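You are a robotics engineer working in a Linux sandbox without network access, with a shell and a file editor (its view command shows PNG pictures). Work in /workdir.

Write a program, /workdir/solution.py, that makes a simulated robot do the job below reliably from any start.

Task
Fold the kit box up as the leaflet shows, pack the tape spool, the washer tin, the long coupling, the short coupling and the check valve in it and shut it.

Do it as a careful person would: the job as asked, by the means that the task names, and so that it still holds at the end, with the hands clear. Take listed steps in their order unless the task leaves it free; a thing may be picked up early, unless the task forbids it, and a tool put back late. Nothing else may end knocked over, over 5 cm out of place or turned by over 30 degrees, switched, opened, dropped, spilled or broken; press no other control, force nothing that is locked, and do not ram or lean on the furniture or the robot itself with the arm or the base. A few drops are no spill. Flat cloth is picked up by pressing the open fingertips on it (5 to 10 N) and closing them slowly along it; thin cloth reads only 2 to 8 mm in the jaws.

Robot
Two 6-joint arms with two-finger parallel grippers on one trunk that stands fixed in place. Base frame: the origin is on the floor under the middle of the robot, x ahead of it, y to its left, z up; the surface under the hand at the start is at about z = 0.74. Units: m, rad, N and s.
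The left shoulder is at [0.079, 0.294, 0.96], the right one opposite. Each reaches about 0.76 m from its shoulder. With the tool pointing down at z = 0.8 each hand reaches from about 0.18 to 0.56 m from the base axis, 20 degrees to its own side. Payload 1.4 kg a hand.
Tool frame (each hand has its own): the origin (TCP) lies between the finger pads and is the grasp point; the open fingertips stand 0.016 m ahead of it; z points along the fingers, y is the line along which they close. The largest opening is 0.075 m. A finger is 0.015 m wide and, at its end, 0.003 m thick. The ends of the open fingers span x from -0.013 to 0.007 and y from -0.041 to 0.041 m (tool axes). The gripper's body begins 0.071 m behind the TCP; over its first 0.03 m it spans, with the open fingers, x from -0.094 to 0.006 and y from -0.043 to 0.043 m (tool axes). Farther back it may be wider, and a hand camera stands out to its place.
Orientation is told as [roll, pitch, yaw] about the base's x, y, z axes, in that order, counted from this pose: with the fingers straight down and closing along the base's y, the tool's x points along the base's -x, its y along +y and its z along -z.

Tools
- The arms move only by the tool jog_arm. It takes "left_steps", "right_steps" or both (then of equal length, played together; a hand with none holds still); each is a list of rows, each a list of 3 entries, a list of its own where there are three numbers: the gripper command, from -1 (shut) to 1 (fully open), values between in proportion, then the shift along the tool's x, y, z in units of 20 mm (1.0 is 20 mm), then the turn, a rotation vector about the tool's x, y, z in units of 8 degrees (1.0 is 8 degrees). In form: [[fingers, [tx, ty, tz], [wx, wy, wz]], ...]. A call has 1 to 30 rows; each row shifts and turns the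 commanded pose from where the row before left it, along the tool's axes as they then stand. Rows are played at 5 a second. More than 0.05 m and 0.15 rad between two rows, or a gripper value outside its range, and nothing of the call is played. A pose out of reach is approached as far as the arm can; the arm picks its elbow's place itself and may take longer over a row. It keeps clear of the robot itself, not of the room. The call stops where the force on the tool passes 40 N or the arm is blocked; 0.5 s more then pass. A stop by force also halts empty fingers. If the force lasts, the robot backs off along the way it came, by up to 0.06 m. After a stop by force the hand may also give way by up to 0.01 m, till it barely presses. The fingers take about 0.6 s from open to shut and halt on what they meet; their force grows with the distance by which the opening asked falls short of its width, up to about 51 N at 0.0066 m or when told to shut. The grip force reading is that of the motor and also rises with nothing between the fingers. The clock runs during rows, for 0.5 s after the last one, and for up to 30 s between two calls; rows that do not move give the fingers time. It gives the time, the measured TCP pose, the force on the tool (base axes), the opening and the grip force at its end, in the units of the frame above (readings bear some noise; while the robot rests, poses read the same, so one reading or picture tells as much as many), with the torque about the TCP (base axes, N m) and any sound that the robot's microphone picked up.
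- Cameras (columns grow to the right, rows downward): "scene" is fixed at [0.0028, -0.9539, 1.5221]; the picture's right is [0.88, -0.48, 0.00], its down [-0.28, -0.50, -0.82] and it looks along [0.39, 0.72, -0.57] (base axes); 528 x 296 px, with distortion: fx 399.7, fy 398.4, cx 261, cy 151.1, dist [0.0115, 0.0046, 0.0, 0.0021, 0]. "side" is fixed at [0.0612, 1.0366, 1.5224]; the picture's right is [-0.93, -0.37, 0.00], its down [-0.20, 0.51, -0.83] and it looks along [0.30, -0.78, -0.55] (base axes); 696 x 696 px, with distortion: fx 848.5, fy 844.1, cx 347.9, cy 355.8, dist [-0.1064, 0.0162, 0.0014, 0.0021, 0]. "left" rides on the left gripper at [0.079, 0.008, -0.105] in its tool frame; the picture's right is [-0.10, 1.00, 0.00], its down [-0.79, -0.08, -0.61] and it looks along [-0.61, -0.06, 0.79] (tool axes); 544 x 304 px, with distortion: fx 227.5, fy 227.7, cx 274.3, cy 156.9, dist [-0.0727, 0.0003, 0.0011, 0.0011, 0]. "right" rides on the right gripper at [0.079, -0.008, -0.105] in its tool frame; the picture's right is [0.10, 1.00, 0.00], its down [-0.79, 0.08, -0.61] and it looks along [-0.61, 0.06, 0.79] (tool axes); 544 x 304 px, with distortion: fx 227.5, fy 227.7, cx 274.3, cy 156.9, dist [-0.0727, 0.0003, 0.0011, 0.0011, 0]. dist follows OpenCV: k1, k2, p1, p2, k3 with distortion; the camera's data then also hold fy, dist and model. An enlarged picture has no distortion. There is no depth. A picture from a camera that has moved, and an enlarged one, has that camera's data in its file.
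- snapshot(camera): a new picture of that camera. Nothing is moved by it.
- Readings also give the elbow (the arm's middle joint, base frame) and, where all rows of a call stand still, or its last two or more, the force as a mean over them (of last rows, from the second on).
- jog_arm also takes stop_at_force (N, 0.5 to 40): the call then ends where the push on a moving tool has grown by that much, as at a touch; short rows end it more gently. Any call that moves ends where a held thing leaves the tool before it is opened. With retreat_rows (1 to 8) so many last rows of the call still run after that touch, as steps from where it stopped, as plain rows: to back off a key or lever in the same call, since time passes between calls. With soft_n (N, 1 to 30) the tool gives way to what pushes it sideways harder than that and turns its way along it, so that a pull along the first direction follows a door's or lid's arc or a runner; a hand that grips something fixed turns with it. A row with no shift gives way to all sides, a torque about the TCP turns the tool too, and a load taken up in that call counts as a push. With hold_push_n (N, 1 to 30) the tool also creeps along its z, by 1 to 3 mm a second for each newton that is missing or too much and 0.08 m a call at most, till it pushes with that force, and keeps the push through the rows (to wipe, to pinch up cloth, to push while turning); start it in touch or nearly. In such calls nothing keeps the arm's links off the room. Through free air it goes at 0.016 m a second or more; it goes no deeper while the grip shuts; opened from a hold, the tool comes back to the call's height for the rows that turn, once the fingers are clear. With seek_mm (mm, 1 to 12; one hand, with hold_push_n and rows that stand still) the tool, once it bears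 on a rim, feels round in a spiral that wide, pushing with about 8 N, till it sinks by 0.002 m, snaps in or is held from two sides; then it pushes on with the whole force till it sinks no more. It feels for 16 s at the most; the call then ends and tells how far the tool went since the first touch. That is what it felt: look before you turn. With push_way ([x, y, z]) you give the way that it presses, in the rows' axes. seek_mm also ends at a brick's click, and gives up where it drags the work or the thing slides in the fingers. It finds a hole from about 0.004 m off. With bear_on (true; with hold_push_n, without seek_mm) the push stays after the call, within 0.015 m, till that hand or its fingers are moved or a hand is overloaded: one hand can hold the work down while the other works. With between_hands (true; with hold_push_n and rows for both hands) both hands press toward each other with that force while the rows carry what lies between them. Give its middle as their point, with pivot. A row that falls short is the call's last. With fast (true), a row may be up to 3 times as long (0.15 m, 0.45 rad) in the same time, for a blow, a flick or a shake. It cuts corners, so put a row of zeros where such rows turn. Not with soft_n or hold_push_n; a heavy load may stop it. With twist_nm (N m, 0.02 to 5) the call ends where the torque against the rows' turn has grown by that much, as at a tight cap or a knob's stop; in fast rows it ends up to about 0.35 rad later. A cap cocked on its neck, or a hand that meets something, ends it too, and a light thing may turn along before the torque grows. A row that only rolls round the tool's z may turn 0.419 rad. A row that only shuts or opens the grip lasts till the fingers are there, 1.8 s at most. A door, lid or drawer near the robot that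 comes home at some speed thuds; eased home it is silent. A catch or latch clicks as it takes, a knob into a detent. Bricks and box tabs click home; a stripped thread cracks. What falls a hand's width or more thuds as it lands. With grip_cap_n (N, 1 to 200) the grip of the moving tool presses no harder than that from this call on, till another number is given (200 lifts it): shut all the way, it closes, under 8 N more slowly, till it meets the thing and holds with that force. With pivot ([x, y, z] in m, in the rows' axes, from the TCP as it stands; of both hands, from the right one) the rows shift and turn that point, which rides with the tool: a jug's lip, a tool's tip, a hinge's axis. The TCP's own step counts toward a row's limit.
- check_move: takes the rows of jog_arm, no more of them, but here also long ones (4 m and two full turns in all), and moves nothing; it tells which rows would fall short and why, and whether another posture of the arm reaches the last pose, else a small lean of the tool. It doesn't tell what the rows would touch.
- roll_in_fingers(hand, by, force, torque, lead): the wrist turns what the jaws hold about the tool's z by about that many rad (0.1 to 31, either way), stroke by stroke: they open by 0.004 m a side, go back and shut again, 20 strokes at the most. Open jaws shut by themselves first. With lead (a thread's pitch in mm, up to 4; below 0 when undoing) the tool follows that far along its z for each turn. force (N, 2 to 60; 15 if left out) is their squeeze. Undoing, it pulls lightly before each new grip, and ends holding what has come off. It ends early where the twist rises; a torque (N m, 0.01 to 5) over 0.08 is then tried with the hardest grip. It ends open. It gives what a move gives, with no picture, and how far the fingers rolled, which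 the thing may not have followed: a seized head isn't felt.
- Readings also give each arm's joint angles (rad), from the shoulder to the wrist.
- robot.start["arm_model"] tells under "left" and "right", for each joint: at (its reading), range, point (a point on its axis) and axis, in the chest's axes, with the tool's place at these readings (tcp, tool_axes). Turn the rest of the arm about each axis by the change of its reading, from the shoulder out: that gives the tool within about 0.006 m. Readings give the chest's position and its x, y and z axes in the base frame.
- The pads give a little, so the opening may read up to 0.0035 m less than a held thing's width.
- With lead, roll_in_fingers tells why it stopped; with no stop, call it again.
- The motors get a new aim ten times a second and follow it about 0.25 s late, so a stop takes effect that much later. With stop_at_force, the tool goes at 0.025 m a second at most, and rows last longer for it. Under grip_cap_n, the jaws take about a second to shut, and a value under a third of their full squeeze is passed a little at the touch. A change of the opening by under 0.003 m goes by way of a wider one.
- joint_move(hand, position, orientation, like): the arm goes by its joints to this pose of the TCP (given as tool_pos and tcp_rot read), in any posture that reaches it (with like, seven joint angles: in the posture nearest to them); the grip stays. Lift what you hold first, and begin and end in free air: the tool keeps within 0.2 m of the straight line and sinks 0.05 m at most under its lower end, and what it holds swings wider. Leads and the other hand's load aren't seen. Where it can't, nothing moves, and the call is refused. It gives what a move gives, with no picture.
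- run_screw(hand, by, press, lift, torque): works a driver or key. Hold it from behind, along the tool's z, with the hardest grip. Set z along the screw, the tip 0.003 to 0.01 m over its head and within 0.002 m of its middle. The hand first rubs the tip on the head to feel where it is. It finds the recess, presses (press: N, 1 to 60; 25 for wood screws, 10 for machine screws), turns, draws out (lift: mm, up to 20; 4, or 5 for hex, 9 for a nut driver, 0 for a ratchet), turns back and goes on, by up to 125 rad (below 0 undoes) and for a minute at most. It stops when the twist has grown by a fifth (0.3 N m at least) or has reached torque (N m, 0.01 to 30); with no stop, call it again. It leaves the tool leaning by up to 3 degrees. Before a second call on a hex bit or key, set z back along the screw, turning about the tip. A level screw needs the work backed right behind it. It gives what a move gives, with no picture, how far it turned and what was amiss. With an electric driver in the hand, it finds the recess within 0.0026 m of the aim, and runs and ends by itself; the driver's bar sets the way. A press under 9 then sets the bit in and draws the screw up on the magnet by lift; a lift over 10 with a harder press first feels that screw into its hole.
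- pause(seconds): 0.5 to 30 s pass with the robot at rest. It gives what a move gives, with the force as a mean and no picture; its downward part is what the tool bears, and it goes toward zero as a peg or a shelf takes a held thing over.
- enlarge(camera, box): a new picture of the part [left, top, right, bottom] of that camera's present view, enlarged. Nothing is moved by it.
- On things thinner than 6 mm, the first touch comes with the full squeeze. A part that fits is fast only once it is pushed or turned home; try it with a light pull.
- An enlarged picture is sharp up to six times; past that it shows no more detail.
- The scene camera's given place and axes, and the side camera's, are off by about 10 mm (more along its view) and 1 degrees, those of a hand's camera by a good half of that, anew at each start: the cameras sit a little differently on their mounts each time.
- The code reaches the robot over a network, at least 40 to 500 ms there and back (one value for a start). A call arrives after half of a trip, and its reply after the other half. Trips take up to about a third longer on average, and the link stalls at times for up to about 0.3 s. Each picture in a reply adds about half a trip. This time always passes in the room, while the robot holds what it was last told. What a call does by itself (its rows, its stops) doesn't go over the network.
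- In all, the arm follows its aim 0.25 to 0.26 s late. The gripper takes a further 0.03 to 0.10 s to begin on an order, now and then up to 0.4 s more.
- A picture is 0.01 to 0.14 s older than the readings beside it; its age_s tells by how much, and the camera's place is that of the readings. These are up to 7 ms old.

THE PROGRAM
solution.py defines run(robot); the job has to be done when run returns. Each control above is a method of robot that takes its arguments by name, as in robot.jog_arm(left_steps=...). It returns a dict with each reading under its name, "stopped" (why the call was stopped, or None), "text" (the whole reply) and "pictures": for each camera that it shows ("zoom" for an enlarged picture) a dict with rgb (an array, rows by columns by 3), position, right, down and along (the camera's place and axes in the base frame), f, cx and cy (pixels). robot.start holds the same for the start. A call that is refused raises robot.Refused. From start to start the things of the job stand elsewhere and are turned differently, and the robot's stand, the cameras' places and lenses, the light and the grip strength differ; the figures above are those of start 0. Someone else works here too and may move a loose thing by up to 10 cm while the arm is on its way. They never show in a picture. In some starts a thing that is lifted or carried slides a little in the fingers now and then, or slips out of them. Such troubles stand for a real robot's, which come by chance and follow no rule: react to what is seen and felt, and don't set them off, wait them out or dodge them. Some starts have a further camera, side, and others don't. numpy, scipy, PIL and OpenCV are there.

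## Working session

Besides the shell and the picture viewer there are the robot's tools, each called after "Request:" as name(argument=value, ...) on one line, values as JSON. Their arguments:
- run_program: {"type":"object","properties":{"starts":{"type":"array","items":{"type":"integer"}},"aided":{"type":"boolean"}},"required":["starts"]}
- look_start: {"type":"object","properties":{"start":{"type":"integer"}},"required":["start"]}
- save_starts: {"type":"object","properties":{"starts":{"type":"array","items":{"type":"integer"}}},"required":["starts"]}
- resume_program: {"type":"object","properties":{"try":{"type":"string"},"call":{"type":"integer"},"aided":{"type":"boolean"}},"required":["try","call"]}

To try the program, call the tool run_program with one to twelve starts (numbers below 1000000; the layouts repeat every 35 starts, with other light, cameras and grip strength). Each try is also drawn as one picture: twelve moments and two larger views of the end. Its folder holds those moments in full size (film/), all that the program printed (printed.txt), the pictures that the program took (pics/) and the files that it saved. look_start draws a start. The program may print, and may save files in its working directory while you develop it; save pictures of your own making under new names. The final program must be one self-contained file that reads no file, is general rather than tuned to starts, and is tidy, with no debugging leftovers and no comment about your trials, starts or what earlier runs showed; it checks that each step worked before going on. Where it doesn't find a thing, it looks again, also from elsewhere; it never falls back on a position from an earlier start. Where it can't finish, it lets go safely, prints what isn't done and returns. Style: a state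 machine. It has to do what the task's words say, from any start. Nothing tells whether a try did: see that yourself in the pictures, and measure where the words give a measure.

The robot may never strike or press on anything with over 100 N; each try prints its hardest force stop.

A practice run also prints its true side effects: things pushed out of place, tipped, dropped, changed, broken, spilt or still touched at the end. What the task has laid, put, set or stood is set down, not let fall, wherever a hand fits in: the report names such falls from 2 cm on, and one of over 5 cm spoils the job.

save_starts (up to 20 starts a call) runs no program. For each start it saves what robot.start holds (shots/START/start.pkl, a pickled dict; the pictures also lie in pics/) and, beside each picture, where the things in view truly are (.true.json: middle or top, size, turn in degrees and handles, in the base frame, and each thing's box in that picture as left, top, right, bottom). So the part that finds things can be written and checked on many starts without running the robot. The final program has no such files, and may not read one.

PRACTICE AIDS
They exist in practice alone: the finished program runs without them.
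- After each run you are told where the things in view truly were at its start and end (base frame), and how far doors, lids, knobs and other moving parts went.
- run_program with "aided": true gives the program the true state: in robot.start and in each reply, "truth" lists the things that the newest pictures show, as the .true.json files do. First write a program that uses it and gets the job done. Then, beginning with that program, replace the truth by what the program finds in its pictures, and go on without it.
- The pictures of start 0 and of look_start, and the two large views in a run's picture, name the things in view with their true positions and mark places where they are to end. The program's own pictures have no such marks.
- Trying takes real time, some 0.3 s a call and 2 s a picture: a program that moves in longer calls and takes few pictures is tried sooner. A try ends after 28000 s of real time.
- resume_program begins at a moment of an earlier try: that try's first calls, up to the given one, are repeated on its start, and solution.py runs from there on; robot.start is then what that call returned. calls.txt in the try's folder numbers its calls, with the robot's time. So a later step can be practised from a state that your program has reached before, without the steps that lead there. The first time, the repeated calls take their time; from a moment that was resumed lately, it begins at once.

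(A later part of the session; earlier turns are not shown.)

```bash
cd /workdir && cat dev/src/3_job.py | sed -n 420,730p
```

```text
        def raising(angle, tilt, push=2):
            (cos, sin), (cos_tilt, sin_tilt) = cos_sin(angle), cos_sin(tilt)
            return aim(-HALF_Y - 106 * cos - 20 * sin_tilt - 6 * cos_tilt,
                       CARD / 2 + 106 * sin - 20 * cos_tilt + 6 * sin_tilt, tilt,
                       force=(push * (sin + cos / 2), 0.7 * push * cos))

        def rolling(angle, opening):
            cos, sin = cos_sin(angle)
            return aim(-HALF_Y + 30 * sin - 2 * cos, 53 + 30 * cos + 2 * sin, 0, opening,
                       (4.5 * cos + 1, -4.5 * sin))

        driver, arm, first = self.driver, self.front, self.box.angles["front"]
        driver.travel(arm, aim(-205, 90, -30))
        driver.go(arm, aim(-205, 60, -35), aim(-195, 22, -35), raising(first, -35, 0))
        driver.go(arm, raising(first + 8, -35), raising(45, -32), raising(60, -25), raising(75, -12),
                  raising(90, 0), stride=10)
        driver.go(arm, rolling(0, 0), rolling(30, 20), rolling(60, 55), stride=10)
        driver.go(arm, rolling(90, 60), stride=7)
        driver.clicks = 0
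        driver.go(arm, *[aim(-47, 38, 0, 60, (1.5, -8))] * 2, *[aim(-47, 36, 0, 38, (1.5, -8))] * 2, stride=7)
        driver.go(arm, *[aim(-52, 14, 0, 28, (2, -9))] * 3, stride=7)
        for height, grip in ((14, 20), (29, 30), (22, 30), (29, 30)):
            driver.go(arm, *[astride(-73, 14, force=(2, -2))] * 6, stride=7, grip=FULL_GRIP)
            log('  squeezed', arm.gap, driver.clicks, self.felt(arm))
            if height > 14:
                driver.go(arm, *[astride(-72, 14, 0, 12, (2, 0))] * 2, *[astride(-72, height, 0, 12, (2, 2))] * 2,
                          stride=7)
            driver.go(arm, *[astride(-73, height, force=(2, 0))] * 5, grip=grip)
            log('  regrip', arm.gap, self.felt(arm))
            for tilt in (6, 12, 18, 24):    # tilting the grip drags the inner wall down
                driver.go(arm, astride(-73 - 10 * cos_sin(tilt)[1], height, tilt, force=(0, -8),
                                       torque=(grip * (height - 46) / 1000, 0, 0)), twist=0.05)
                log('  seat', arm.gap, driver.clicks)
                if driver.clicks >= 2:
                    break
            driver.go(arm, astride(-73, height, force=(2, -2)), twist=0.05)
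            if driver.clicks:
                break
            driver.go(arm, *[astride(-72, height, 0, 14, (2, 0))] * 2, astride(-72, 14, 0, 14, (2, -6)), stride=7)
        driver.go(arm, astride(-70, height, 0, 20), astride(-66, height, 0, 35), astride(-66, 95, 0, 35),
                  grip=FULL_GRIP)

    def press_wall_top(self):
        def aim(height, push=0):
            return self.box.aim((0, -70, height), (80, 5), force=(0, 0, -push), opening=0)

        self.driver.travel(self.front, aim(90))
        self.driver.go(self.front, aim(60))
        self.driver.go(self.front, aim(54, 10), aim(53, 20), aim(53, 20), stride=5)
        self.driver.go(self.front, aim(54, 5), aim(56), aim(90))

    def raise_lid(self):
        """Lift the lid over the box until its flap hangs above the front wall."""
        def aim(y, z, tilt=0, force=(0, 0), **details):
            return self.box.aim((0, y, z), (0, 10, tilt), force=(0, *force), **details)

        def lifting(angle, tilt, push=1.2):
            (cos, sin), (cos_tilt, sin_tilt) = cos_sin(angle), cos_sin(tilt)
            return aim(HALF_Y + 195 * cos - 22 * sin_tilt + 8 * cos_tilt,
                       CARD / 2 + 195 * sin - 22 * cos_tilt - 8 * sin_tilt, tilt,
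                       (-push * (sin + cos / 2), 0.7 * push * cos))

        def lowering(angle):
            cos, sin = cos_sin(angle)
            return aim(HALF_Y - 105 * sin + 4 * cos, 52.5 + 105 * cos + 2 * sin, min(25, angle + 5),
                       (-2 * cos, -2 * sin))

        driver, front, rear, first = self.driver, self.front, self.rear, self.box.angles["back"]
        driver.travel(rear, aim(335, 150, 45, opening=0))
        driver.travel(front, aim(-73, 100, opening=30))
        driver.go(front, aim(-73, 30))
        driver.go(front, *[aim(-73, 30, opening=0)] * 4, aim(-73, 30, force=(0, -10)))
        if not 5 < front.gap < 14:
            raise Setback("the front wall isn't in the fingers")
        if first + self.box.angles["lid"] < 60:
            driver.go(rear, aim(320, 55, 50), lifting(first, 50, 0))
            driver.go(rear, lifting(first + 8, 48), lifting(45, 35), lifting(60, 25), stride=15)
        else:
            driver.go(rear, lifting(55, 25, 0))
        driver.go(rear, lifting(75, 12), lifting(90, 0), stride=15)
        driver.go(rear, lowering(0), lowering(10))
        driver.go(front, aim(-73, 30), *[aim(-73, 30, opening=30)] * 3, aim(-75, 68), aim(-115, 68, -30),
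                  aim(-100, 42, -35, opening=0), aim(-83, 38, -35))
        driver.go(rear, *map(lowering, (25, 40, 50, 62)))

    def tuck_flap(self):
        """Push the flap in behind the front wall and shut the lid.

        The rear hand straddles the lid's crease: one finger backs the box, the other sets how
        far the lid stands open.
        """
        def at_flap(y, z, push=0, press=0, tilt=-22):
            return box.aim((0, y, z), (0, 10, tilt), flap_tip, force=(0, push, -press), opening=0)

        def at_back(y, z, tilt=34, push=0, press=0):
            return box.aim((0, y, z), (0, 10, tilt), back_tip, force=(0, -push, -press),
                           torque=(0.066 * press, 0, 0), opening=FULL_OPENING)

        def slope():
            """How steeply the lid stands open under the rear hand's upper finger."""
            _, y, z = self.felt(rear, np.multiply(back_tip, (1, -1, 1))) - self.felt(rear, back_tip) * (0, 1, 0)
            return np.degrees(np.arctan2(z - 55.4, -y - 3))

        def depth():
            """How far the front fingertips are inside the front wall's inner face."""
            return self.felt(front, flap_tip)[1] - self.felt(rear, back_tip)[1] + 148

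        driver, box, front, rear = self.driver, self.box, self.front, self.rear
        flap_tip, back_tip = (TIP[0], 3, TIP[2]), (TIP[0], FULL_OPENING / 2, TIP[2])
        driver.go(front, at_flap(-118, 46, tilt=-32), at_flap(-123, 128, tilt=-32), at_flap(-62, 132, tilt=-32))
        driver.go(front, at_flap(-62, 114, tilt=-32), at_flap(-66, 100, 0.3, 1, -32), stride=8)
        driver.go(rear, box.aim((0, 0, 135), (0, 10, 25)), at_back(95, 110), at_back(92, 60), at_back(88, 40))
        driver.settle(rear)
        driver.go(rear, at_back(82, 40, press=1))
        driver.go(front, at_flap(-62, 114), at_flap(-64, 135), at_flap(-120, 125))
        for extra in (0, 3, 6):
            driver.move({front: [at_flap(-112, 68 + 2 * extra)], rear: [at_back(82, 40, 34 + extra, press=1)]})
            driver.settle(front)
            log('  before tuck', slope(), self.felt(front, flap_tip), self.felt(rear, back_tip))
            driver.photograph(front)  # DEV
            for y, z, push in ((-90, 67, 0.5), (-82, 63, 1.5), (-72, 61, 2.5), (-64, 61, 3), (-58, 61, 3.5),
                               (-56, 61, 4.5), (-56, 61, 5.5)):
                driver.move({front: [at_flap(y, z + extra, push)], rear: [at_back(81, 40, 34 + extra, push, 2)]}, 6)
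                log('  tuck', round(slope()), round(depth()), self.felt(front, flap_tip).round(), self.felt(rear, back_tip).round())
                if depth() > 7:
                    break
            if depth() > 4:
                break
        else:
            raise Setback("the flap won't go in")
        driver.photograph(front)  # DEV
        for step in range(1, 7):
            driver.move({front: [at_flap(y, 57, push, 1)],
                         rear: [at_back(81, 40, max(18, 34 - 5 * step), push, 2 + 1.5 * step)]}, 6, 0.03)
            log('  down', round(slope()), round(depth()), self.felt(front, flap_tip).round(), self.felt(rear, back_tip).round())
            if slope() < 12:
                break
        driver.photograph(front)  # DEV
        driver.move({front: [at_flap(-72, 62)], rear: [at_back(83, 40, max(18, 34 - 5 * step), 0, 4)]}, 6)
        driver.go(front, at_flap(-88, 68), at_flap(-80, 105), at_flap(-52, 100), at_flap(-52, 85))
        driver.move({front: [at_flap(-54, 54, 0, 6)], rear: [at_back(95, 70)]}, 10)
        driver.go(front, at_flap(-54, 54, 0, 9), stride=10)
        log('  pressed', self.felt(front, flap_tip))
        driver.go(front, at_flap(-54, 56), at_flap(-54, 80), at_flap(-100, 160), stride=10)
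        driver.go(rear, at_back(170, 170))


# ---------------------------------------------------------------- moving the parts

class Packer(Folder):
    """The hand movements that pick up and set down the parts."""

    def room(self, aim, opening, part):
        """How far the hand stays from the table, the raised panels and the other parts."""
        hulls = hand_hulls(opening)
        points = apply(aim.tool, np.vstack([np.linspace(first, second, 6) for hull in hulls
                                            for first, second in itertools.combinations(hull, 2)]))
        gaps = [3 * apply(aim.tool, hulls[-1])[:, 2].min()]
        for other in self.parts:
            if other is not part and other.place is not None:
                aside = np.linalg.norm(points[:, :2] - other.place, axis=1) - other.extent
                gaps.append(np.maximum(aside, points[:, 2] - other.height).min())
        edges = self.box.edges()
        gaps.append(cKDTree(points).query(edges[edges[:, 2] > 25])[0].min(initial=np.inf) - 4)
        return min(gaps)

    def choose_attitude(self, arm, part, place, opening, heading=None):
        """The best (yaw, lean) to hold the part at a place, or None if it is out of reach."""
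        outward = np.degrees(np.arctan2(*(place - arm.points[0, :2])[::-1]))
        turns = range(-100, 101, 20) if heading is None else [
            wrap(heading + turn - outward) for turn in (0, 90, 180, 270, -20, 20, 160, 200)]
        options = []
        for turn, lean in itertools.product(turns, (-5, 5, 14, 22, 30, 36, 42)):
            if place[0] > 520 and (lean < 20 or abs(turn) > 60):
                continue
            grasp = Grasp(place, part.grip_height, outward + turn, lean)
            leeway = min(arm.leeway(grasp.aim(opening=opening)), arm.leeway(grasp.hover(opening)))
            if leeway > 0.03:
                along = 0 if heading is None else abs(cos_sin(outward + turn - heading)[1])
                options.append((min(self.room(grasp.aim(), opening, part), 10) + 30 * min(leeway, 0.15)
                                - abs(turn) / 50 - abs(lean - 14) / 12 - 6 * along, grasp))
        return max(options, key=lambda option: option[0])[1] if options else None

    def pull_closer(self, arm, part):
        """Slide a part that is too far off to grasp with a fingertip on its top."""
        def aim(inward, height, push=0, pull=0):
            return Frame().aim(np.r_[part.place - inward * way, part.height + height],
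                               (outward - 90 * arm.side, 0, -55 * arm.side),
                               force=np.r_[-pull * way, -push], opening=0)

        way = part.place - arm.points[0, :2]
        outward, distance = np.degrees(np.arctan2(way[1], way[0])), np.linalg.norm(way)
        way, first = way / distance, -part.radius / 3
        while arm.leeway(aim(first, 15)) < 0.02 and first < part.radius:
            first += 3
        self.driver.travel(arm, aim(130, 110))
        self.driver.go(arm, aim(first, 15))
        self.driver.go(arm, aim(first, 3), aim(first, 1, 5), aim(first + 5, 1, 5, 2),
                       aim(max(40, distance - 610), 1, 5, 2), stride=6)
        self.driver.go(arm, aim(max(40, distance - 610), 30), aim(130, 110))

    def see_close(self, arm, part):
        """Take a part's place from a close view; returns whether it was about where expected."""
        picture = self.driver.photograph(arm)
        patch = Patch(picture, part.place)
        score, place = patch.match(part, part.heading, 25) if patch.in_view else (0, None)
        log('  close-up', part.name, round(score, 2), place)
        if score < min(part.least_match, 0.5):
            self.note_parts([picture], [part], ANY_HEADING)
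            return False
        part.place = place
        return True

    def approach(self, part):
        """Hover over a part with open fingers and see it from there; returns arm and grasp."""
        for _ in range(6):
            self.find_lost_parts()
            arm = self.driver.arms[int(part.place[1] < 0)]
            self.go_home(self.driver.other(arm))
            opening = min(FULL_OPENING, 2 * part.extent + 24)
            grasp = self.choose_attitude(arm, part, part.place, opening, part.heading)
            if grasp is None:
                self.pull_closer(arm, part)
                part.place = None
                continue
            self.driver.travel(arm, grasp.hover(opening))
            if self.see_close(arm, part) and np.linalg.norm(part.place - grasp.place) < 10:
                grasp.place = part.place
                return arm, grasp
        raise Setback(f"the {part.name} can't be made out")

    def pick(self, arm, part, grasp):
        self.driver.go(arm, grasp.aim(part.height + 6), stride=15)
        self.driver.go(arm, grasp.aim(8), grasp.aim(3), stride=10)
        self.driver.settle(arm)
        self.driver.go(arm, grasp.aim(), *[grasp.aim(opening=0)] * 6, grip=25)
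        log('  grip', part.name, arm.gap, arm.squeeze)
        if not 1.1 * part.radius < arm.gap < 2 * part.extent + 8:
            self.driver.go(arm, *[grasp.aim(opening=2 * part.extent + 20)] * 3, grasp.hover(), grip=FULL_GRIP)
            raise Setback(f"the {part.name} isn't in the fingers")

    def transfer(self, part, choose_place):
        """Pick a part up and set it down at the (x, y, z) that choose_place(part, arm) gives."""
        driver = self.driver
        arm, source = self.approach(part)
        *place, floor = choose_place(part, arm)
        goal = self.choose_attitude(arm, part, np.array(place), 2 * part.radius + 14)
        if goal is None:
            raise Setback(f"there is no way to set the {part.name} down")
        goal.height += floor
        stages = [Grasp(source.place + share * (goal.place - source.place), source.height,
                        *(source.axes + share * (goal.axes - source.axes))) for share in np.linspace(0, 1, 13)]
        self.pick(arm, part, source)
        part.place = None
        lifts = driver.lifts([stage.aim().tool for stage in stages], arm.gap).clip(18)
        try:
            driver.go(arm, *[Aim(clear_of_trunk(stage.aim(lift).tool)) for stage, lift in zip(stages, lifts)],
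                      carrying=True, stride=25)
            driver.go(arm, goal.aim(15), goal.aim(6), goal.aim(0, force=(0, 0, -2)), stride=12, carrying=True)
        except Setback:
            part.place = apply(arm.tool, TIP)[:2]
            raise
        driver.go(arm, *[goal.aim(opening=arm.gap + 14)] * 3, goal.aim(max(lifts[-1], 60)), grip=FULL_GRIP)
        part.place = goal.place
        if part.heading is not None:
            part.heading += goal.axes[0] - source.axes[0]

    def distance_to_others(self, part, place):
        return min(np.linalg.norm(other.place - place) - other.extent - part.extent
                   for other in self.parts if other is not part)

    def parking_place(self, part, arm):
        places = [np.array([x, y * arm.side]) for y in (385, 420, 455)
                  for x in np.arange(max(300, self.table_edge + 60), 520, 20)]
        return *max(places, key=lambda place: min(self.distance_to_others(part, place), 55)
                    - np.linalg.norm(place - part.place) / 20), 0

    def packing_place(self, part, arm):
        shifts = sorted(itertools.product(range(-120, 121, 4), range(-80, 81, 4)), key=np.linalg.norm)
        for spot in np.add(shifts, part.slot):
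            place = self.box.world((*spot, CARD))
            if self.is_inside(part, place[:2], 2) and self.distance_to_others(part, place[:2]) > 6:
                return place
        raise Setback(f"there is no room for the {part.name}")

    def is_inside(self, part, place, margin=0):
        return (np.abs(self.box.local((*place, 0))[:2] - (0, 2)) + part.extent + margin < (78, 58)).all()

    def is_in_the_way(self, part):
        edges = self.box.edges()
        return ((part.place[0] < 680 and abs(part.place[1]) < 355)
                or np.linalg.norm(edges[:, :2] - part.place, axis=1).min() < 50)


class Grasp:
    """A place and attitude (yaw, lean) of the fingertips at a part."""

    def __init__(self, place, height, *axes):
        self.place, self.height, self.axes = place, height, np.array(axes, float)

    def aim(self, lift=0, **details):
        """The aim `lift` higher; an outstretched hand draws back as it rises."""
        back = np.array(cos_sin(self.axes[0])) * lift * np.clip(self.axes[1] - 25, 0, 15) / 30
        return Frame().aim((*(self.place - back), self.height + lift), self.axes, **details)

    def hover(self, opening=None):
        return self.aim(85, opening=opening)
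```

```bash
cd /workdir && cat dev/src/4_states.py dev/src/9_dev.py
```

```text
# ---------------------------------------------------------------- the job

# Presses, as (angle, force) on the way. The ears resist the side walls until they have bent.
FIRST_WALL_PRESS = [(90, 4), (110, 4), (125, 6), (140, 7), (160, 8), (160, 24)]
WALL_PRESS = [(90, 1), (110, 2.5), (125, 4), (140, 5.5), (160, 8), (160, 24)]
WING_PRESS = [(90, 4), (110, 4.5), (125, 5.5), (140, 6), (170, 7), (170, 10)]
FLAP_PRESS = [(90, 4), (105, 4.5)]       # leaves the flap springy enough to hold the lid shut
STARTED = 19                            # the angle from which a fingertip can raise a panel


class State(enum.Enum):
    """The steps of the job in their order, each with the tries that it may take."""

    SURVEY = "finding the box and the parts", 3
    CLEAR = "clearing room to fold", 16
    CREASE_SIDES = "creasing the side walls", 12
    FOLD_SIDES = "standing the side walls up", 9
    FOLD_EARS = "folding the ears in", 6
    CREASE_FRONT = "creasing the front wall", 5
    ROLL_FRONT = "rolling the front wall over", 4
    CREASE_LID = "creasing the lid's wings and flap", 16
    FOLD_LID = "standing the lid's wings and flap up", 6
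    CREASE_BACK = "creasing the back wall", 5
    PACK = "packing the parts", 18
    SHUT = "shutting the lid", 4
    DONE = "", 0


class Job(Packer):
    """The state machine. Each state's method does one piece of work and names the next state."""

    def on_survey(self):
        self.survey()
        return State.CLEAR

    def on_clear(self):
        self.find_lost_parts()
        in_the_way = [part for part in self.parts if self.is_in_the_way(part)]
        if in_the_way:
            self.transfer(max(in_the_way, key=lambda part: abs(part.place[1]) - part.place[0]), self.parking_place)
            return State.CLEAR
        self.look()
        return State.CREASE_SIDES

    def crease_until_held(self, name, *pinch):
        if any(self.crease(*pinch) for _ in range(3)):
            self.box.angles[name] = 0.65 * self.box.angles[name] + 15
        self.look({name: (0, 45)})

    def on_crease_sides(self):
        if self.box.angles["side", NEAR] < STARTED:
            self.bring(-125, least_x=self.table_edge + 154, tolerance=22)
            self.crease_until_held(("side", NEAR), self.front, (-142.2, 0), (1, 0), 90, 8, 73)
        elif self.box.angles["side", FAR] < STARTED:
            self.bring(-120, most_x=412)
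            self.crease_until_held(("side", FAR), self.front, (142.2, -20), (-1, 0), 90, 8, 73)
        else:
            return State.FOLD_SIDES
        return State.CREASE_SIDES

    def on_fold_sides(self):
        low = [name for name in SIDES if self.box.angles[name] < 85]
        if not low:
            return State.FOLD_EARS
        if min(self.box.angles[name] for name in low) < 10:
            return State.CREASE_SIDES
        self.bring(-110, tolerance=28)
        with self.holding_down(self.rear, (-10, 58), 21):
            for name in low:
                fresh, far = self.box.angles[name] < 70, name[1] == FAR
                presses = [FIRST_WALL_PRESS] + [WALL_PRESS] * (1 + far) if fresh else [WALL_PRESS]
                self.push_over(self.front, name, -50, (90, 5, 3 * far), presses)
                self.box.angles[name] = 88
        self.look({**dict.fromkeys(SIDES, (0, 110)), **dict.fromkeys(EARS, (-50, 30))})
        return State.FOLD_SIDES

    def on_fold_ears(self):
        out = [name for name in EARS if self.box.angles[name] < 55]
        if not out:
            return State.CREASE_FRONT
        self.bring(-10)
        for sy, arm in ((-1, self.front), (1, self.rear)):
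            if any(name[2] == sy for name in out):
                self.go_home(arm)
                with self.holding_down(self.driver.other(arm), (0, -112 * sy), 13):
                    for name in out:
                        if name[2] == sy:
                            self.fold_ear(arm, name)
        self.look(dict.fromkeys(EARS, (-50, 90)))
        return State.FOLD_EARS

    def on_crease_front(self):
        if self.box.angles["front"] > 14:
            return State.ROLL_FRONT
        self.bring(-25, tolerance=35)
        self.carry_by_wall(self.usual_place(-40), tipping=55)
        self.box.angles["front"] = 21
        self.look({"front": (0, 45)})
        return State.CREASE_FRONT

    def on_roll_front(self):
        self.bring(-40)
        with self.holding_down(self.rear, (-10, 45), 20):
            self.roll_front_wall()
        self.box.angles.update(front=90, top=85, inner=95)
        self.look({"front": (20, 100)})
        if self.box.angles["front"] < 80:
            raise Setback("the front wall has sprung back")
        self.press_wall_top()
        return State.CREASE_LID

    def on_crease_lid(self):
        if self.box.angles["wing", NEAR] < STARTED:
            self.bring(-40, least_x=self.table_edge + 146, tolerance=25)
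            self.crease_until_held(("wing", NEAR), self.rear, (-130, 214), (1, 0), -90, 0, 65)
        elif self.box.angles["wing", FAR] < STARTED:
            self.bring(-40, tolerance=25)
            self.crease_until_held(("wing", FAR), self.rear, (130, 214), (-1, 0), -90, 12, 65)
        elif self.box.angles["flap"] < STARTED:
            self.bring(-40, tolerance=25)
            self.crease_until_held("flap", self.rear, (15, 313.3), (0, -1), 0, 0, 65)
        else:
            return State.FOLD_LID
        return State.CREASE_LID

    def on_fold_lid(self):
        low = [name for name in (*WINGS, "flap") if self.box.angles[name] < (46 if name == "flap" else 87)]
        if not low:
            return State.CREASE_BACK
        if min(self.box.angles[name] for name in low) < 10:
            return State.CREASE_LID
        self.bring(-40, tolerance=25)
        with self.holding_down(self.front, (0, 142), 21):
            for name in low:
                if name == "flap":
                    self.push_over(self.rear, name, 0, (0, 10), [FLAP_PRESS])
                else:
                    self.push_over(self.rear, name, 219, (-90, 22), [WING_PRESS])
                self.box.angles[name] = 56 if name == "flap" else 93
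        self.look(dict.fromkeys(low, (0, 110)))
        return State.FOLD_LID

    def on_crease_back(self):
        if self.box.angles["back"] > 8:
            return State.PACK
        self.bring(-40, tolerance=25)
        self.carry_by_wall(self.usual_place(-30), tipping=-45)
        self.box.angles["back"] = 13
        self.look({"back": (0, 30)})
        return State.CREASE_BACK

    def on_pack(self):
        for part in self.parts:
            if not part.packed:
                self.transfer(part, self.packing_place)
                part.packed = True
                return State.PACK
        self.look()
        return State.SHUT

    def on_shut(self):
        self.bring(-45, tolerance=25)
        self.raise_lid()
        self.tuck_flap()
        self.box.angles.update(back=90, lid=90, flap=90)
        self.look({"back": (30, 95), "lid": (20, 95)})
        if self.box.angles["back"] + self.box.angles["lid"] < 170:
            raise Setback("the lid has sprung open")
        return State.DONE

    def let_go(self):
        """Stop pressing, set down what a hand holds, open the fingers and lift both hands."""
        driver = self.driver
        driver.move({arm: [Aim(arm.tool, arm.wrench / 2), Aim(arm.tool)] for arm in driver.arms})
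        for arm in driver.arms:
            tool = arm.tool.copy()
            if arm.gap > 14 and arm.squeeze > 8 and not arm.opening:
                tool[2, 3] -= apply(tool, TIP)[2] - 6
                driver.go(arm, Aim(tool), stride=10)
            raised = pose(tool[:3, 3] + max(0, 110 - tool[2, 3]) * (UP - tool[:3, 2]) / 2, tool[:3, :3])
            opening = min(FULL_OPENING, arm.gap + 20 * (arm.gap > 1))
            driver.go(arm, *[Aim(tool, opening=opening)] * 3, Aim(raised), grip=FULL_GRIP)
        for arm in driver.arms:
            if arm.adrift:
                self.go_home(arm)
                driver.anchor(arm)

    def step(self, state):
        """Run one state; after a setback, let go and stay in it."""
        try:
            return getattr(self, "on_" + state.name.lower())()
        except Setback as setback:
            print(f"While {state.value[0]}: {setback}.")
        with contextlib.suppress(Setback):
            self.let_go()
            if state not in (State.SURVEY, State.CLEAR):
                self.look()
        return state

    def work(self, state=State.SURVEY):
        tries = dict.fromkeys(State, 0)
        while tries[state] < state.value[1]:
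            tries[state] += 1
            state = self.step(state)
        with contextlib.suppress(Setback):
            for arm in self.driver.arms:
                self.go_home(arm)
        left = list(State)[list(State).index(state):-1]
        print("Not done: " + "; ".join(step.value[0] for step in left) + "." if left
              else "The box is folded, packed and shut.")


def run(robot):
    Job(robot).work()


# ======================= development harness (not in the final file)
import pickle, base64, io, time, traceback, builtins
np.set_printoptions(precision=1, suppress=True, linewidth=200, legacy='1.25')
LOGF = open('log.txt', 'w')
def log(*a): builtins.print(*a, file=LOGF, flush=True)
def print(*a): log('PRINT', *a); builtins.print(*a)
class _P(pickle.Pickler):
    def persistent_id(s, o):
        if isinstance(o, Recorder): return 'ROBOT'
        return o.__name__ if isinstance(o, type) and globals().get(o.__name__) is o and o.__module__ == Arm.__module__ else None
class _U(pickle.Unpickler):
    def persistent_load(s, n): return globals().get(n)
def dumps(o):
    f = io.BytesIO(); _P(f).dump(o); return f.getvalue()
def loads(b): return _U(io.BytesIO(b)).load()
REC = dict(calls=[], pics=[], fits=[]); TRUTH = {}; OLD = {}
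TN = {'front': 'front wall', 'top': 'wall top', 'inner': 'inner wall', 'back': 'back wall', 'lid': 'lid', 'flap': 'lid flap'}
def tname(n, mirror):
    if n in TN: return 'kit box ' + TN[n]
    s = 'kit box ' + ('left' if n[1] * mirror < 0 else 'right')
    return s + {'side': ' side', 'wing': ' lid wing', 'ear': (' front ear' if n[-1] < 0 else ' back ear')}[n[0]]
def short(n): return n if n in TN else n[0][0].upper() + 'nf'[n[1] > 0] + ('FB'[n[2] > 0] if len(n) > 2 else '')
def true_box(tr):
    k = tr['kit box']; m = 1 if abs(k['yaw']) < 90 else -1
    b = Box(k['centre'][0] * 1000, k['centre'][1] * 1000, k['yaw'] if m > 0 else wrap(k['yaw'] + 180), m)
    b.angles = {n: tr.get(tname(n, m), {}).get('now', 0) for n in HINGES}; return b
def note_fit(pictures, box, fitting):
    REC['fits'].append(dict(pics=[p.index for p in pictures], box=box, fitting=fitting, before=copy.deepcopy(ROBOT.job.box)))
    t = true_box(TRUTH) if 'kit box' in TRUTH else None
    log(f'  FIT#{len(REC["fits"]) - 1} {fitting:.2f} {box.x:.1f} {box.y:.1f} {box.yaw:.1f}', f'({t.x:.0f} {t.y:.0f} {t.yaw:.0f})' if t else '',
        *[f'{short(n)}={a:.0f}' + (f'({t.angles[n]:.0f})' if t else '') for n, a in box.angles.items() if len(pictures) > 1 and (a or t and abs(t.angles[n]) > 3)])
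class Recorder:
    def __init__(s, robot):
        s.robot = robot; s.start = robot.start; s.Refused = robot.Refused; s.n = 0; s.job = None; s.clock = 0
        for t in robot.start.get('truth') or []: TRUTH[t['name']] = t
    def __getattr__(s, name):
        def f(**k):
            r = getattr(s.robot, name)(**k); s.n += 1; s.clock = r.get('clock', s.clock)
            for t in r.get('truth') or []: TRUTH[t['name']] = t
            x = [l for l in r['text'].split('\n') if not l.startswith(('left_', 'right_', 'chest', 'clock')) and 'allow a turn' not in l and 'stops so far' not in l]
            fr = [f for f in traceback.extract_stack() if f.name not in ('f', 'call', 'play', 'move', 'go', 'travel', 'settle', 'photograph')][-1]
            if x and name == 'jog_arm': log('   TEXT', s.n, fr.name, [l[:130] for l in x])
            if 'kit box' in TRUTH and name == 'jog_arm':
                t = true_box(TRUTH); now = {**{short(n): a for n, a in t.angles.items()}, 'x': t.x, 'y': t.y, 'yaw': t.yaw}
                ch = {n: a for n, a in now.items() if abs(a - OLD.get(n, 0)) >= 2}; OLD.update(ch)
                if ch: log('    .', s.n, fr.name, *[f'{n}={a:.0f}' for n, a in ch.items()])
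            arms = {a.name: dict(wanted=a.wanted, heading=a.heading, wrench=a.wrench, command=a.command) for a in s.job.driver.arms} if s.job else None
            REC['calls'].append(dict(n=s.n, name=name, by=fr.name, args={a: b if name != 'jog_arm' or not a.endswith('steps') else len(b) for a, b in k.items()}, arms=arms, r={a: b for a, b in r.items() if a not in ('pictures', 'truth')}))
            return r
        return f
_init = Picture.__init__
def _rec_init(s, raw, camera, blockers):
    _init(s, raw, camera, blockers); s.index = len(REC['pics'])
    REC['pics'].append(dict(raw={k: v for k, v in raw.items() if k != 'rgb'}, camera=camera, blockers=blockers, truth=dict(TRUTH), call=len(REC['calls']) - 1))
Picture.__init__ = _rec_init
class Halt(Exception): pass
_step = Job.step
def _rec_step(s, state):
    open(f'state_{ROBOT.n}.pkl', 'wb').write(dumps((s, state.name, ROBOT.n, TRUTH)))
    log('==', state.name, 'call', ROBOT.n, 'clock', ROBOT.clock, 'real', round(time.time() - T0))
    if state.name == STOP: raise Halt
    return _step(s, state)
Job.step = _rec_step
def run(robot):
    global ROBOT, T0
    ROBOT = Recorder(robot); T0 = time.time(); job = None
    REC['start'] = {k: v for k, v in robot.start.items() if k != 'pictures'}
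    try:
        if STATE:
            job, name, ROBOT.n, tr = loads(base64.b64decode(STATE)); TRUTH.update(tr)
        else: job, name = Job(ROBOT), 'SURVEY'
        ROBOT.job = job; job.work(State[name])
    except Halt: pass
    except Exception: log(traceback.format_exc()); print('EXC')
    finally:
        log('END clock', ROBOT.clock, 'real', round(time.time() - T0)); REC['job'] = job; open('rec.pkl', 'wb').write(dumps(REC))
```

```bash
cd /workdir && cat dev/src/2_vision.py
```

```text
# ---------------------------------------------------------------- the box

CARD = 3.0
WALL = 51.0             # height of the walls
FLAP = 43.0             # width of the lid's wings and flap
HALF_X, HALF_Y = 91.5, 76.5
LID_START, LID_END, WING_X = 127.5, 270.5, 86.9


def describe_blank():
    """Hinges (parent, point, axis) and panel outlines of the flat blank.

    The origin is the middle of the base, y points to the lid and x away from the robot.
    """
    def rectangle(x0, x1, y0, y1):
        return [(x0, y0), (x1, y0), (x1, y1), (x0, y1)]

    hinges = {"front": ("base", (0, -HALF_Y), (-1, 0)), "top": ("front", (0, -127.5), (-1, 0)),
              "inner": ("top", (0, -134.2), (-1, 0)), "back": ("base", (0, HALF_Y), (1, 0)),
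              "lid": ("back", (0, LID_START), (1, 0)), "flap": ("lid", (0, LID_END), (1, 0))}
    panels = [("base", rectangle(-HALF_X, HALF_X, -HALF_Y, HALF_Y)),
              ("front", rectangle(-93, 93, -127.5, -HALF_Y)),
              ("top", rectangle(-89.5, 89.5, -134.2, -127.5)),
              ("inner", [(-86.5, -182.5), (86.5, -182.5), (89, -134.2), (-89, -134.2)]),
              ("back", rectangle(-91.3, 91.3, HALF_Y, LID_START)),
              ("lid", rectangle(-88, 88, LID_START, LID_END)),
              ("flap", [(-82.5, LID_END), (82.5, LID_END), (70.5, 313.3), (-70.5, 313.3)])]
    wing = [(WING_X, 134), (96, 136), (104.5, 141.5), (113, 151), (121.5, 164), (130, 181),
            (130, 247), (WING_X, 264.4)]
    ear = [(95.2, 73), (141, 73), (141, 112), (131, 132), (95.2, 132)]
    for sx in (-1, 1):
        hinges["side", sx] = ("base", (sx * HALF_X, 0), (0, -sx))
        hinges["wing", sx] = ("lid", (sx * WING_X, 0), (0, -sx))
        panels += [(("side", sx), rectangle(sx * HALF_X, sx * 142.2, -73.7, 73.7)),
                   (("wing", sx), np.multiply(wing, (sx, 1))),
                   ("inner", rectangle(sx * 34, sx * 68, -185.7, -175))]
        for sy in (-1, 1):
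            hinges["ear", sx, sy] = (("side", sx), (0, sy * 73), (sy, 0))
            panels.append((("ear", sx, sy), np.multiply(ear, (sx, sy))))
    return hinges, [(name, np.c_[outline, np.full(len(outline), CARD / 2)])
                    for name, outline in panels]


def sample_edges(spacing=5):
    """Panel number, point and direction of samples along all panel edges."""
    samples = []
    for number, (_, outline) in enumerate(PANELS):
        for first, second in zip(outline, np.roll(outline, -1, axis=0)):
            length = np.linalg.norm(second - first)
            count = int(length / spacing) if length > 9 else 0
            samples += [(number, first + (second - first) * (i + 0.5) / count,
                         (second - first) / length) for i in range(count)]
    return [np.array(column) for column in zip(*samples)]


HINGES, PANELS = describe_blank()
EDGE_PANELS, EDGE_POINTS, EDGE_DIRECTIONS = sample_edges()
PANEL_MIDDLES = np.array([outline.mean(axis=0) for _, outline in PANELS])
PANEL_SOLIDS = [np.vstack([outline - UP * CARD / 2, outline + UP * CARD / 2])
                for _, outline in PANELS]


def fold(name, *angles):
    """Where a panel lies in the box's axes, given the hinge angles from the base out to it."""
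    if not angles:
        return np.eye(4)
    parent, point, axis = HINGES[name]
    return fold(parent, *angles[:-1]) @ about(np.r_[point, CARD / 2], (*axis, 0), angles[-1])


class Box(Frame):
    """Place and hinge angles of the box as last seen."""

    def __init__(self, *place):
        super().__init__(*place)
        self.angles = dict.fromkeys(HINGES, 0.0)

    def changed(self, names, values):
        """A copy with another x, y and yaw (the first values) and other angles."""
        result = copy.copy(self)
        result.x, result.y, result.yaw = values[:3]
        result.angles = {**self.angles, **dict(zip(names, values[3:]))}
        return result

    def panel_poses(self):
        poses = {"base": self.transform}
        for name, (parent, _, _) in HINGES.items():
            angle = self.angles[name]
            poses[name] = poses[parent] @ fold(name, angle) if angle else poses[parent]
        return np.array([poses[name] for name, _ in PANELS])

    def edges(self):
        return carry(self.panel_poses()[EDGE_PANELS], EDGE_POINTS)

    def solids(self):
        return [apply(*pair) for pair in zip(self.panel_poses(), PANEL_SOLIDS)]


# ---------------------------------------------------------------- seeing

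class Picture:
    """An undistorted hand camera picture, balanced so that the table is grey."""

    FOCAL, CENTRE, SIZE = 220.0, np.array([320.0, 186.0]), (640, 360)

    def __init__(self, raw, camera, blockers):
        self.camera = camera
        lens = np.array([[raw["f"], 0, raw["cx"]], [0, raw.get("fy", raw["f"]), raw["cy"]], [0, 0, 1]])
        ideal = np.array([[self.FOCAL, 0, self.CENTRE[0]], [0, self.FOCAL, self.CENTRE[1]], [0, 0, 1]])
        columns, rows = cv2.initUndistortRectifyMap(
            lens, np.array(raw.get("dist", np.zeros(5)), float), None, ideal, self.SIZE, cv2.CV_32FC1)
        height, width = raw["rgb"].shape[:2]
        hidden = cv2.dilate(self.silhouette(blockers), np.ones((13, 21), np.uint8))
        self.valid = ((columns > 1) & (columns < width - 2) & (rows > 1) & (rows < height - 2)
                      & (hidden == 0))
        rgb = cv2.remap(raw["rgb"].astype(np.float32), columns, rows, cv2.INTER_LINEAR)
        glaring = rgb > 249
        pixels = rgb[self.valid][::7] + 1
        redness = pixels[:, 0] / pixels[:, 2]
        grey = pixels[(redness > 0.8) & (redness < 1.3) & (pixels[:, 1] > 40) & (pixels[:, 1] < 240)]
        if len(grey) > 200:
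            rgb = np.where(glaring.all(axis=2)[..., None], rgb, rgb * np.median(grey[:, 1:2] / grey, axis=0))
        self.rgb = rgb
        smooth = cv2.GaussianBlur(rgb, (0, 0), 0.7)
        self.warmth = smooth[..., 0] - smooth[..., 2]
        least = np.where(glaring.any(axis=2), 0.1, 0.19)
        self.cardness = (np.clip((self.warmth / (smooth[..., 0] + 12) - least) / 0.08, -1, 1)
                         * self.valid * np.where(glaring.all(axis=2), 0.35, 1))

    def project(self, points, camera=None):
        camera = self.camera if camera is None else camera
        seen = (points - camera[:3, 3]) @ camera[:3, :3]
        return self.CENTRE + self.FOCAL * seen[..., :2] / np.maximum(seen[..., 2:], 10)

    def silhouette(self, solids, camera=None):
        """Mask of the pixels that convex solids cover."""
        camera = self.camera if camera is None else camera
        mask = np.zeros(self.SIZE[::-1], np.uint8)
        for solid in solids:
            if ((solid - camera[:3, 3]) @ camera[:3, 2]).max() > 10:
                hull = cv2.convexHull(np.int32(16 * self.project(solid, camera)))
                cv2.fillConvexPoly(mask, hull, 1, shift=4)
        return mask

    def overhead(self, layer, xs, ys, height):
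        """A layer of the picture as it lies in a level plane: rows along x, columns along y."""
        grid = np.stack(np.meshgrid(xs, ys, [height], indexing="ij"), axis=-1)[:, :, 0]
        pixels = self.project(grid).astype(np.float32)
        return cv2.remap(layer.astype(np.float32), pixels, None, cv2.INTER_LINEAR)

    def agreement(self, solids):
        """Card pixels less other pixels within the solids' silhouette."""
        return float(self.cardness[self.silhouette(solids) > 0].sum())

    def match_edges(self, box, camera, reach):
        """Pair samples of the box's outline with card edges up to `reach` pixels away.

        Returns their panels, points on the panels, pixels and normals, and the number in view.
        """
        def sample(layer, pixels, order=1):
            return map_coordinates(layer, [pixels[..., 1], pixels[..., 0]], order=order)

        poses = box.panel_poses()[EDGE_PANELS]
        points, faces = carry(poses, EDGE_POINTS), poses[:, :3, 2]
        pixels = self.project(points, camera)
        along = self.project(carry(poses, EDGE_POINTS + EDGE_DIRECTIONS), camera) - pixels
        normals = along[:, ::-1] * (1, -1) / (np.linalg.norm(along, axis=1)[:, None] + 1e-9)
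        inward = self.project(carry(poses, PANEL_MIDDLES[EDGE_PANELS]), camera) - pixels
        normals *= np.where((normals * inward).sum(axis=1) > 0, -1, 1)[:, None]
        facing = np.sign(((camera[:3, 3] - points) * faces).sum(axis=1))[:, None] * CARD / 2
        bulge = ((self.project(points + faces * facing, camera) - pixels) * normals).sum(axis=1)[:, None]
        beyond = pixels + normals * np.abs(bulge)
        pixels = pixels + normals * np.maximum(bulge, 0)
        covered, valid = self.silhouette(box.solids(), camera), self.valid.view(np.uint8)
        visible = (points - camera[:3, 3]) @ camera[:3, 2] > 40
        for distance in (2, 4.5):
            visible &= sample(covered, beyond + distance * normals, 0) == 0
        for distance in (-3, 3):
            visible &= sample(valid, pixels + distance * normals, 0) > 0
        steps = np.arange(-reach - 3, reach + 3.01, 0.25)
        lines = pixels[:, None] + normals[:, None] * steps[:, None]
        warmth, cardness = sample(self.warmth, lines), sample(self.cardness, lines)
        drop = ((warmth[:, 8:-16] - warmth[:, 16:-8])
                * (cardness[:, 4:-20] > 0.3) * (cardness[:, 24:] < -0.3))
        found = visible & (drop.max(axis=1) > 8)
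        pixels = pixels + normals * steps[12:-12][drop.argmax(axis=1)][:, None]
        local = EDGE_POINTS + UP * facing * (bulge > 0)
        return EDGE_PANELS[found], local[found], pixels[found], normals[found], visible.sum()


def carry(poses, points):
    """Each point by its own pose."""
    return np.einsum("nij,nj->ni", poses[:, :3, :3], points) + poses[:, :3, 3]


def fit_edges(pictures, layout, values, expected, spread, reaches):
    """Adjust values until the box and cameras of layout(values) fit the card's edges.

    Returns the values, their information matrix and the share of the outline that fits.
    """
    def misses(trial):
        box, cameras = layout(trial)
        poses = box.panel_poses()
        return np.concatenate([
            ((picture.project(carry(poses[panels], points), camera) - pixels) * normals).sum(axis=1)
            for picture, camera, (panels, points, pixels, normals, _)
            in zip(pictures, cameras, matches)])

    spread = np.asarray(spread, float)
    for reach in reaches:
        box, cameras = layout(values)
        matches = [picture.match_edges(box, camera, reach)
                   for picture, camera in zip(pictures, cameras)]
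        for _ in range(2):
            miss = misses(values)
            slopes = np.transpose([misses(values + step) - miss
                                   for step in np.diag(spread / 1000)]) * 1000
            change = np.zeros(len(values))
            for _ in range(6):
                weights = 1 / (1 + ((miss + slopes @ change) / (reach / 4)) ** 2)
                information = slopes.T @ (slopes * weights[:, None]) + np.eye(len(values))
                change = -np.linalg.solve(
                    information, slopes.T @ (weights * miss) + (values - expected) / spread)
            values = values + change * spread
    fitting = (np.abs(misses(values)) < 1.5).sum() / max(40, sum(match[-1] for match in matches))
    return values, information / np.outer(spread, spread), fitting


def locate_camera(picture, box):
    """Camera pose from which the box looks as in the picture, its information, and the fit."""
    values, information, fitting = fit_edges(
        [picture], lambda six: (box, [picture.camera @ nudge(six)]), np.zeros(6), 0,
        [20] * 3 + [0.1] * 3, (30, 20, 12, 6, 3, 2))
    return picture.camera @ nudge(values), information, fitting


def search_blank(picture):
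    """The likeliest places of the flat blank, one for each way round."""
    cell = 5
    xs, ys = np.arange(-150, 1000, cell), np.arange(-750, 750, cell)
    chart = picture.overhead(picture.cardness, xs, ys, CARD)
    guesses = []
    for mirror in (1, -1):
        scored = []
        for yaw in range(-90, 90, 4):
            template = np.zeros((141, 141), np.float32)
            for solid in Box(0, 0, yaw, mirror).solids():
                outline = np.int32(16 * (solid[:, 1::-1] / cell + 70))
                cv2.fillConvexPoly(template, cv2.convexHull(outline), 1, shift=4)
            _, score, _, (column, row) = cv2.minMaxLoc(cv2.matchTemplate(chart, template, cv2.TM_CCORR))
            scored.append((score, xs[row + 70], ys[column + 70], yaw, mirror))
        guesses.append(Box(*max(scored)[1:]))
    return guesses


def search_box(pictures, box, unsure, radius=0):
    """The place and angles near those given at which the box covers the most card.

    `unsure` gives the range of each hinge whose angle is to be found.
    """
    def agreement(values):
        solids = box.changed(names, values).solids()
        return (sum(picture.agreement(solids) for picture in pictures)
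                - np.abs(values - expected)[3:].sum())

    names = list(unsure)
    expected = np.array([box.x, box.y, box.yaw] + [box.angles[name] for name in names], float)
    units, shifts = np.eye(len(expected)), np.arange(-radius, radius + 1, 40)
    best = max((expected + x * units[0] + y * units[1] for x in shifts for y in shifts), key=agreement)
    for stride in (20, 8, 3):
        for i, name in enumerate(names, 3):
            angles = np.arange(unsure[name][0], unsure[name][1] + 1, 5)
            best = max([best] + [best + (angle - best[i]) * units[i] for angle in angles], key=agreement)
        steps = [sign * stride * units[i] / (1, 1, 3)[i] for i in range(3) for sign in (1, -1)]
        for _ in range(12):
            previous, best = best, max([best] + [best + step for step in steps], key=agreement)
            if best is previous:
                break
    return box.changed(names, best)


def fit_box(pictures, box, names, leeway=30):
    """The box with its place and the named angles fitted to the card's edges, and the fit."""
    def layout(values):
        wobbles = values[3 + len(names):].reshape(-1, 2)
        return (box.changed(names, values),
                [picture.camera @ nudge((0, 0, 0, *wobble, 0))
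                 for picture, wobble in zip(pictures, wobbles)])

    still = [0] * 2 * len(pictures)
    expected = np.array([box.x, box.y, box.yaw] + [box.angles[name] for name in names] + still, float)
    spread = [leeway, leeway, leeway / 3] + [3] * len(names) + [0.001] * len(still)
    values, _, fitting = fit_edges(pictures, layout, expected, expected, spread, (8, 5, 3, 2))
    return box.changed(names, values), fitting


def calibrate(arms, views):
    """Fit each arm's joint offsets, footing and camera mount to views of the flat blank.

    A view is (arm, joint readings, blank, camera pose that fits this blank, its information).
    Returns the blank at its fitted place and each view's misfit in standard deviations.
    """
    def adopt(scaled):
        values = usual + scaled * spread
        for arm, (offsets, footing, mount) in zip(arms, values[:36].reshape(2, 3, 6)):
            arm.offsets, arm.footing = offsets, nudge(footing)
            arm.mount = arm.stated_mount @ nudge(mount)
        return first.changed([], values[36:])

    def misfits(scaled):
        place = adopt(scaled).transform
        rows = [whiten @ difference(place @ relative, arm.true_pose(joints) @ arm.mount)
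                for arm, joints, relative, whiten in fixed]
        # The world's axes are tied to the readings straight ahead of each shoulder.
        rows += [np.ravel([(arm.true_pose(joints) - arm.forward(joints)[0])[:3, 3] / 3
                           for joints in ahead]) for arm in arms]
        return np.array(rows)

    ahead = [arms[0].solve(pose((x, arms[0].points[0, 1], 60), TOOL_DOWN))[0] for x in (300, 450)]
    jitter = np.diag([0.5] * 3 + [0.002] * 3) ** 2
    fixed = [(arm, joints, inverse(blank.transform) @ camera,
              np.linalg.cholesky(np.linalg.inv(np.linalg.inv(information) + jitter)).T)
             for arm, joints, blank, camera, information in views]
    first = views[0][2]
    usual = np.concatenate([np.r_[np.zeros(8), -5, 0.003 * arm.side, -0.019, np.zeros(7)] for arm in arms]
                           + [(first.x, first.y, first.yaw)])
    spread = np.array(([0.04] * 6 + [10, 8, 5, 0.004, 0.004, 0.01] + [5] * 3 + [0.01] * 3) * 2
                      + [100, 100, 30])
    scaled = np.zeros(len(usual))
    for _ in range(3):
        miss = misfits(scaled).ravel()
        slopes = np.transpose([misfits(scaled + step / 1000).ravel() - miss
                               for step in np.eye(len(scaled))]) * 1000
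        change, weights = None, np.ones(len(miss))
        for _ in range(8):
            change = -np.linalg.solve(slopes.T @ (slopes * weights[:, None]) + np.eye(len(scaled)),
                                      slopes.T @ (weights * miss) + scaled)
            weights = np.repeat(1 / (1 + ((miss + slopes @ change).reshape(-1, 6) ** 2).mean(axis=1) / 3), 6)
        scaled = scaled + change
    return adopt(scaled), np.abs(misfits(scaled)[:len(views)]).max(axis=1)
```

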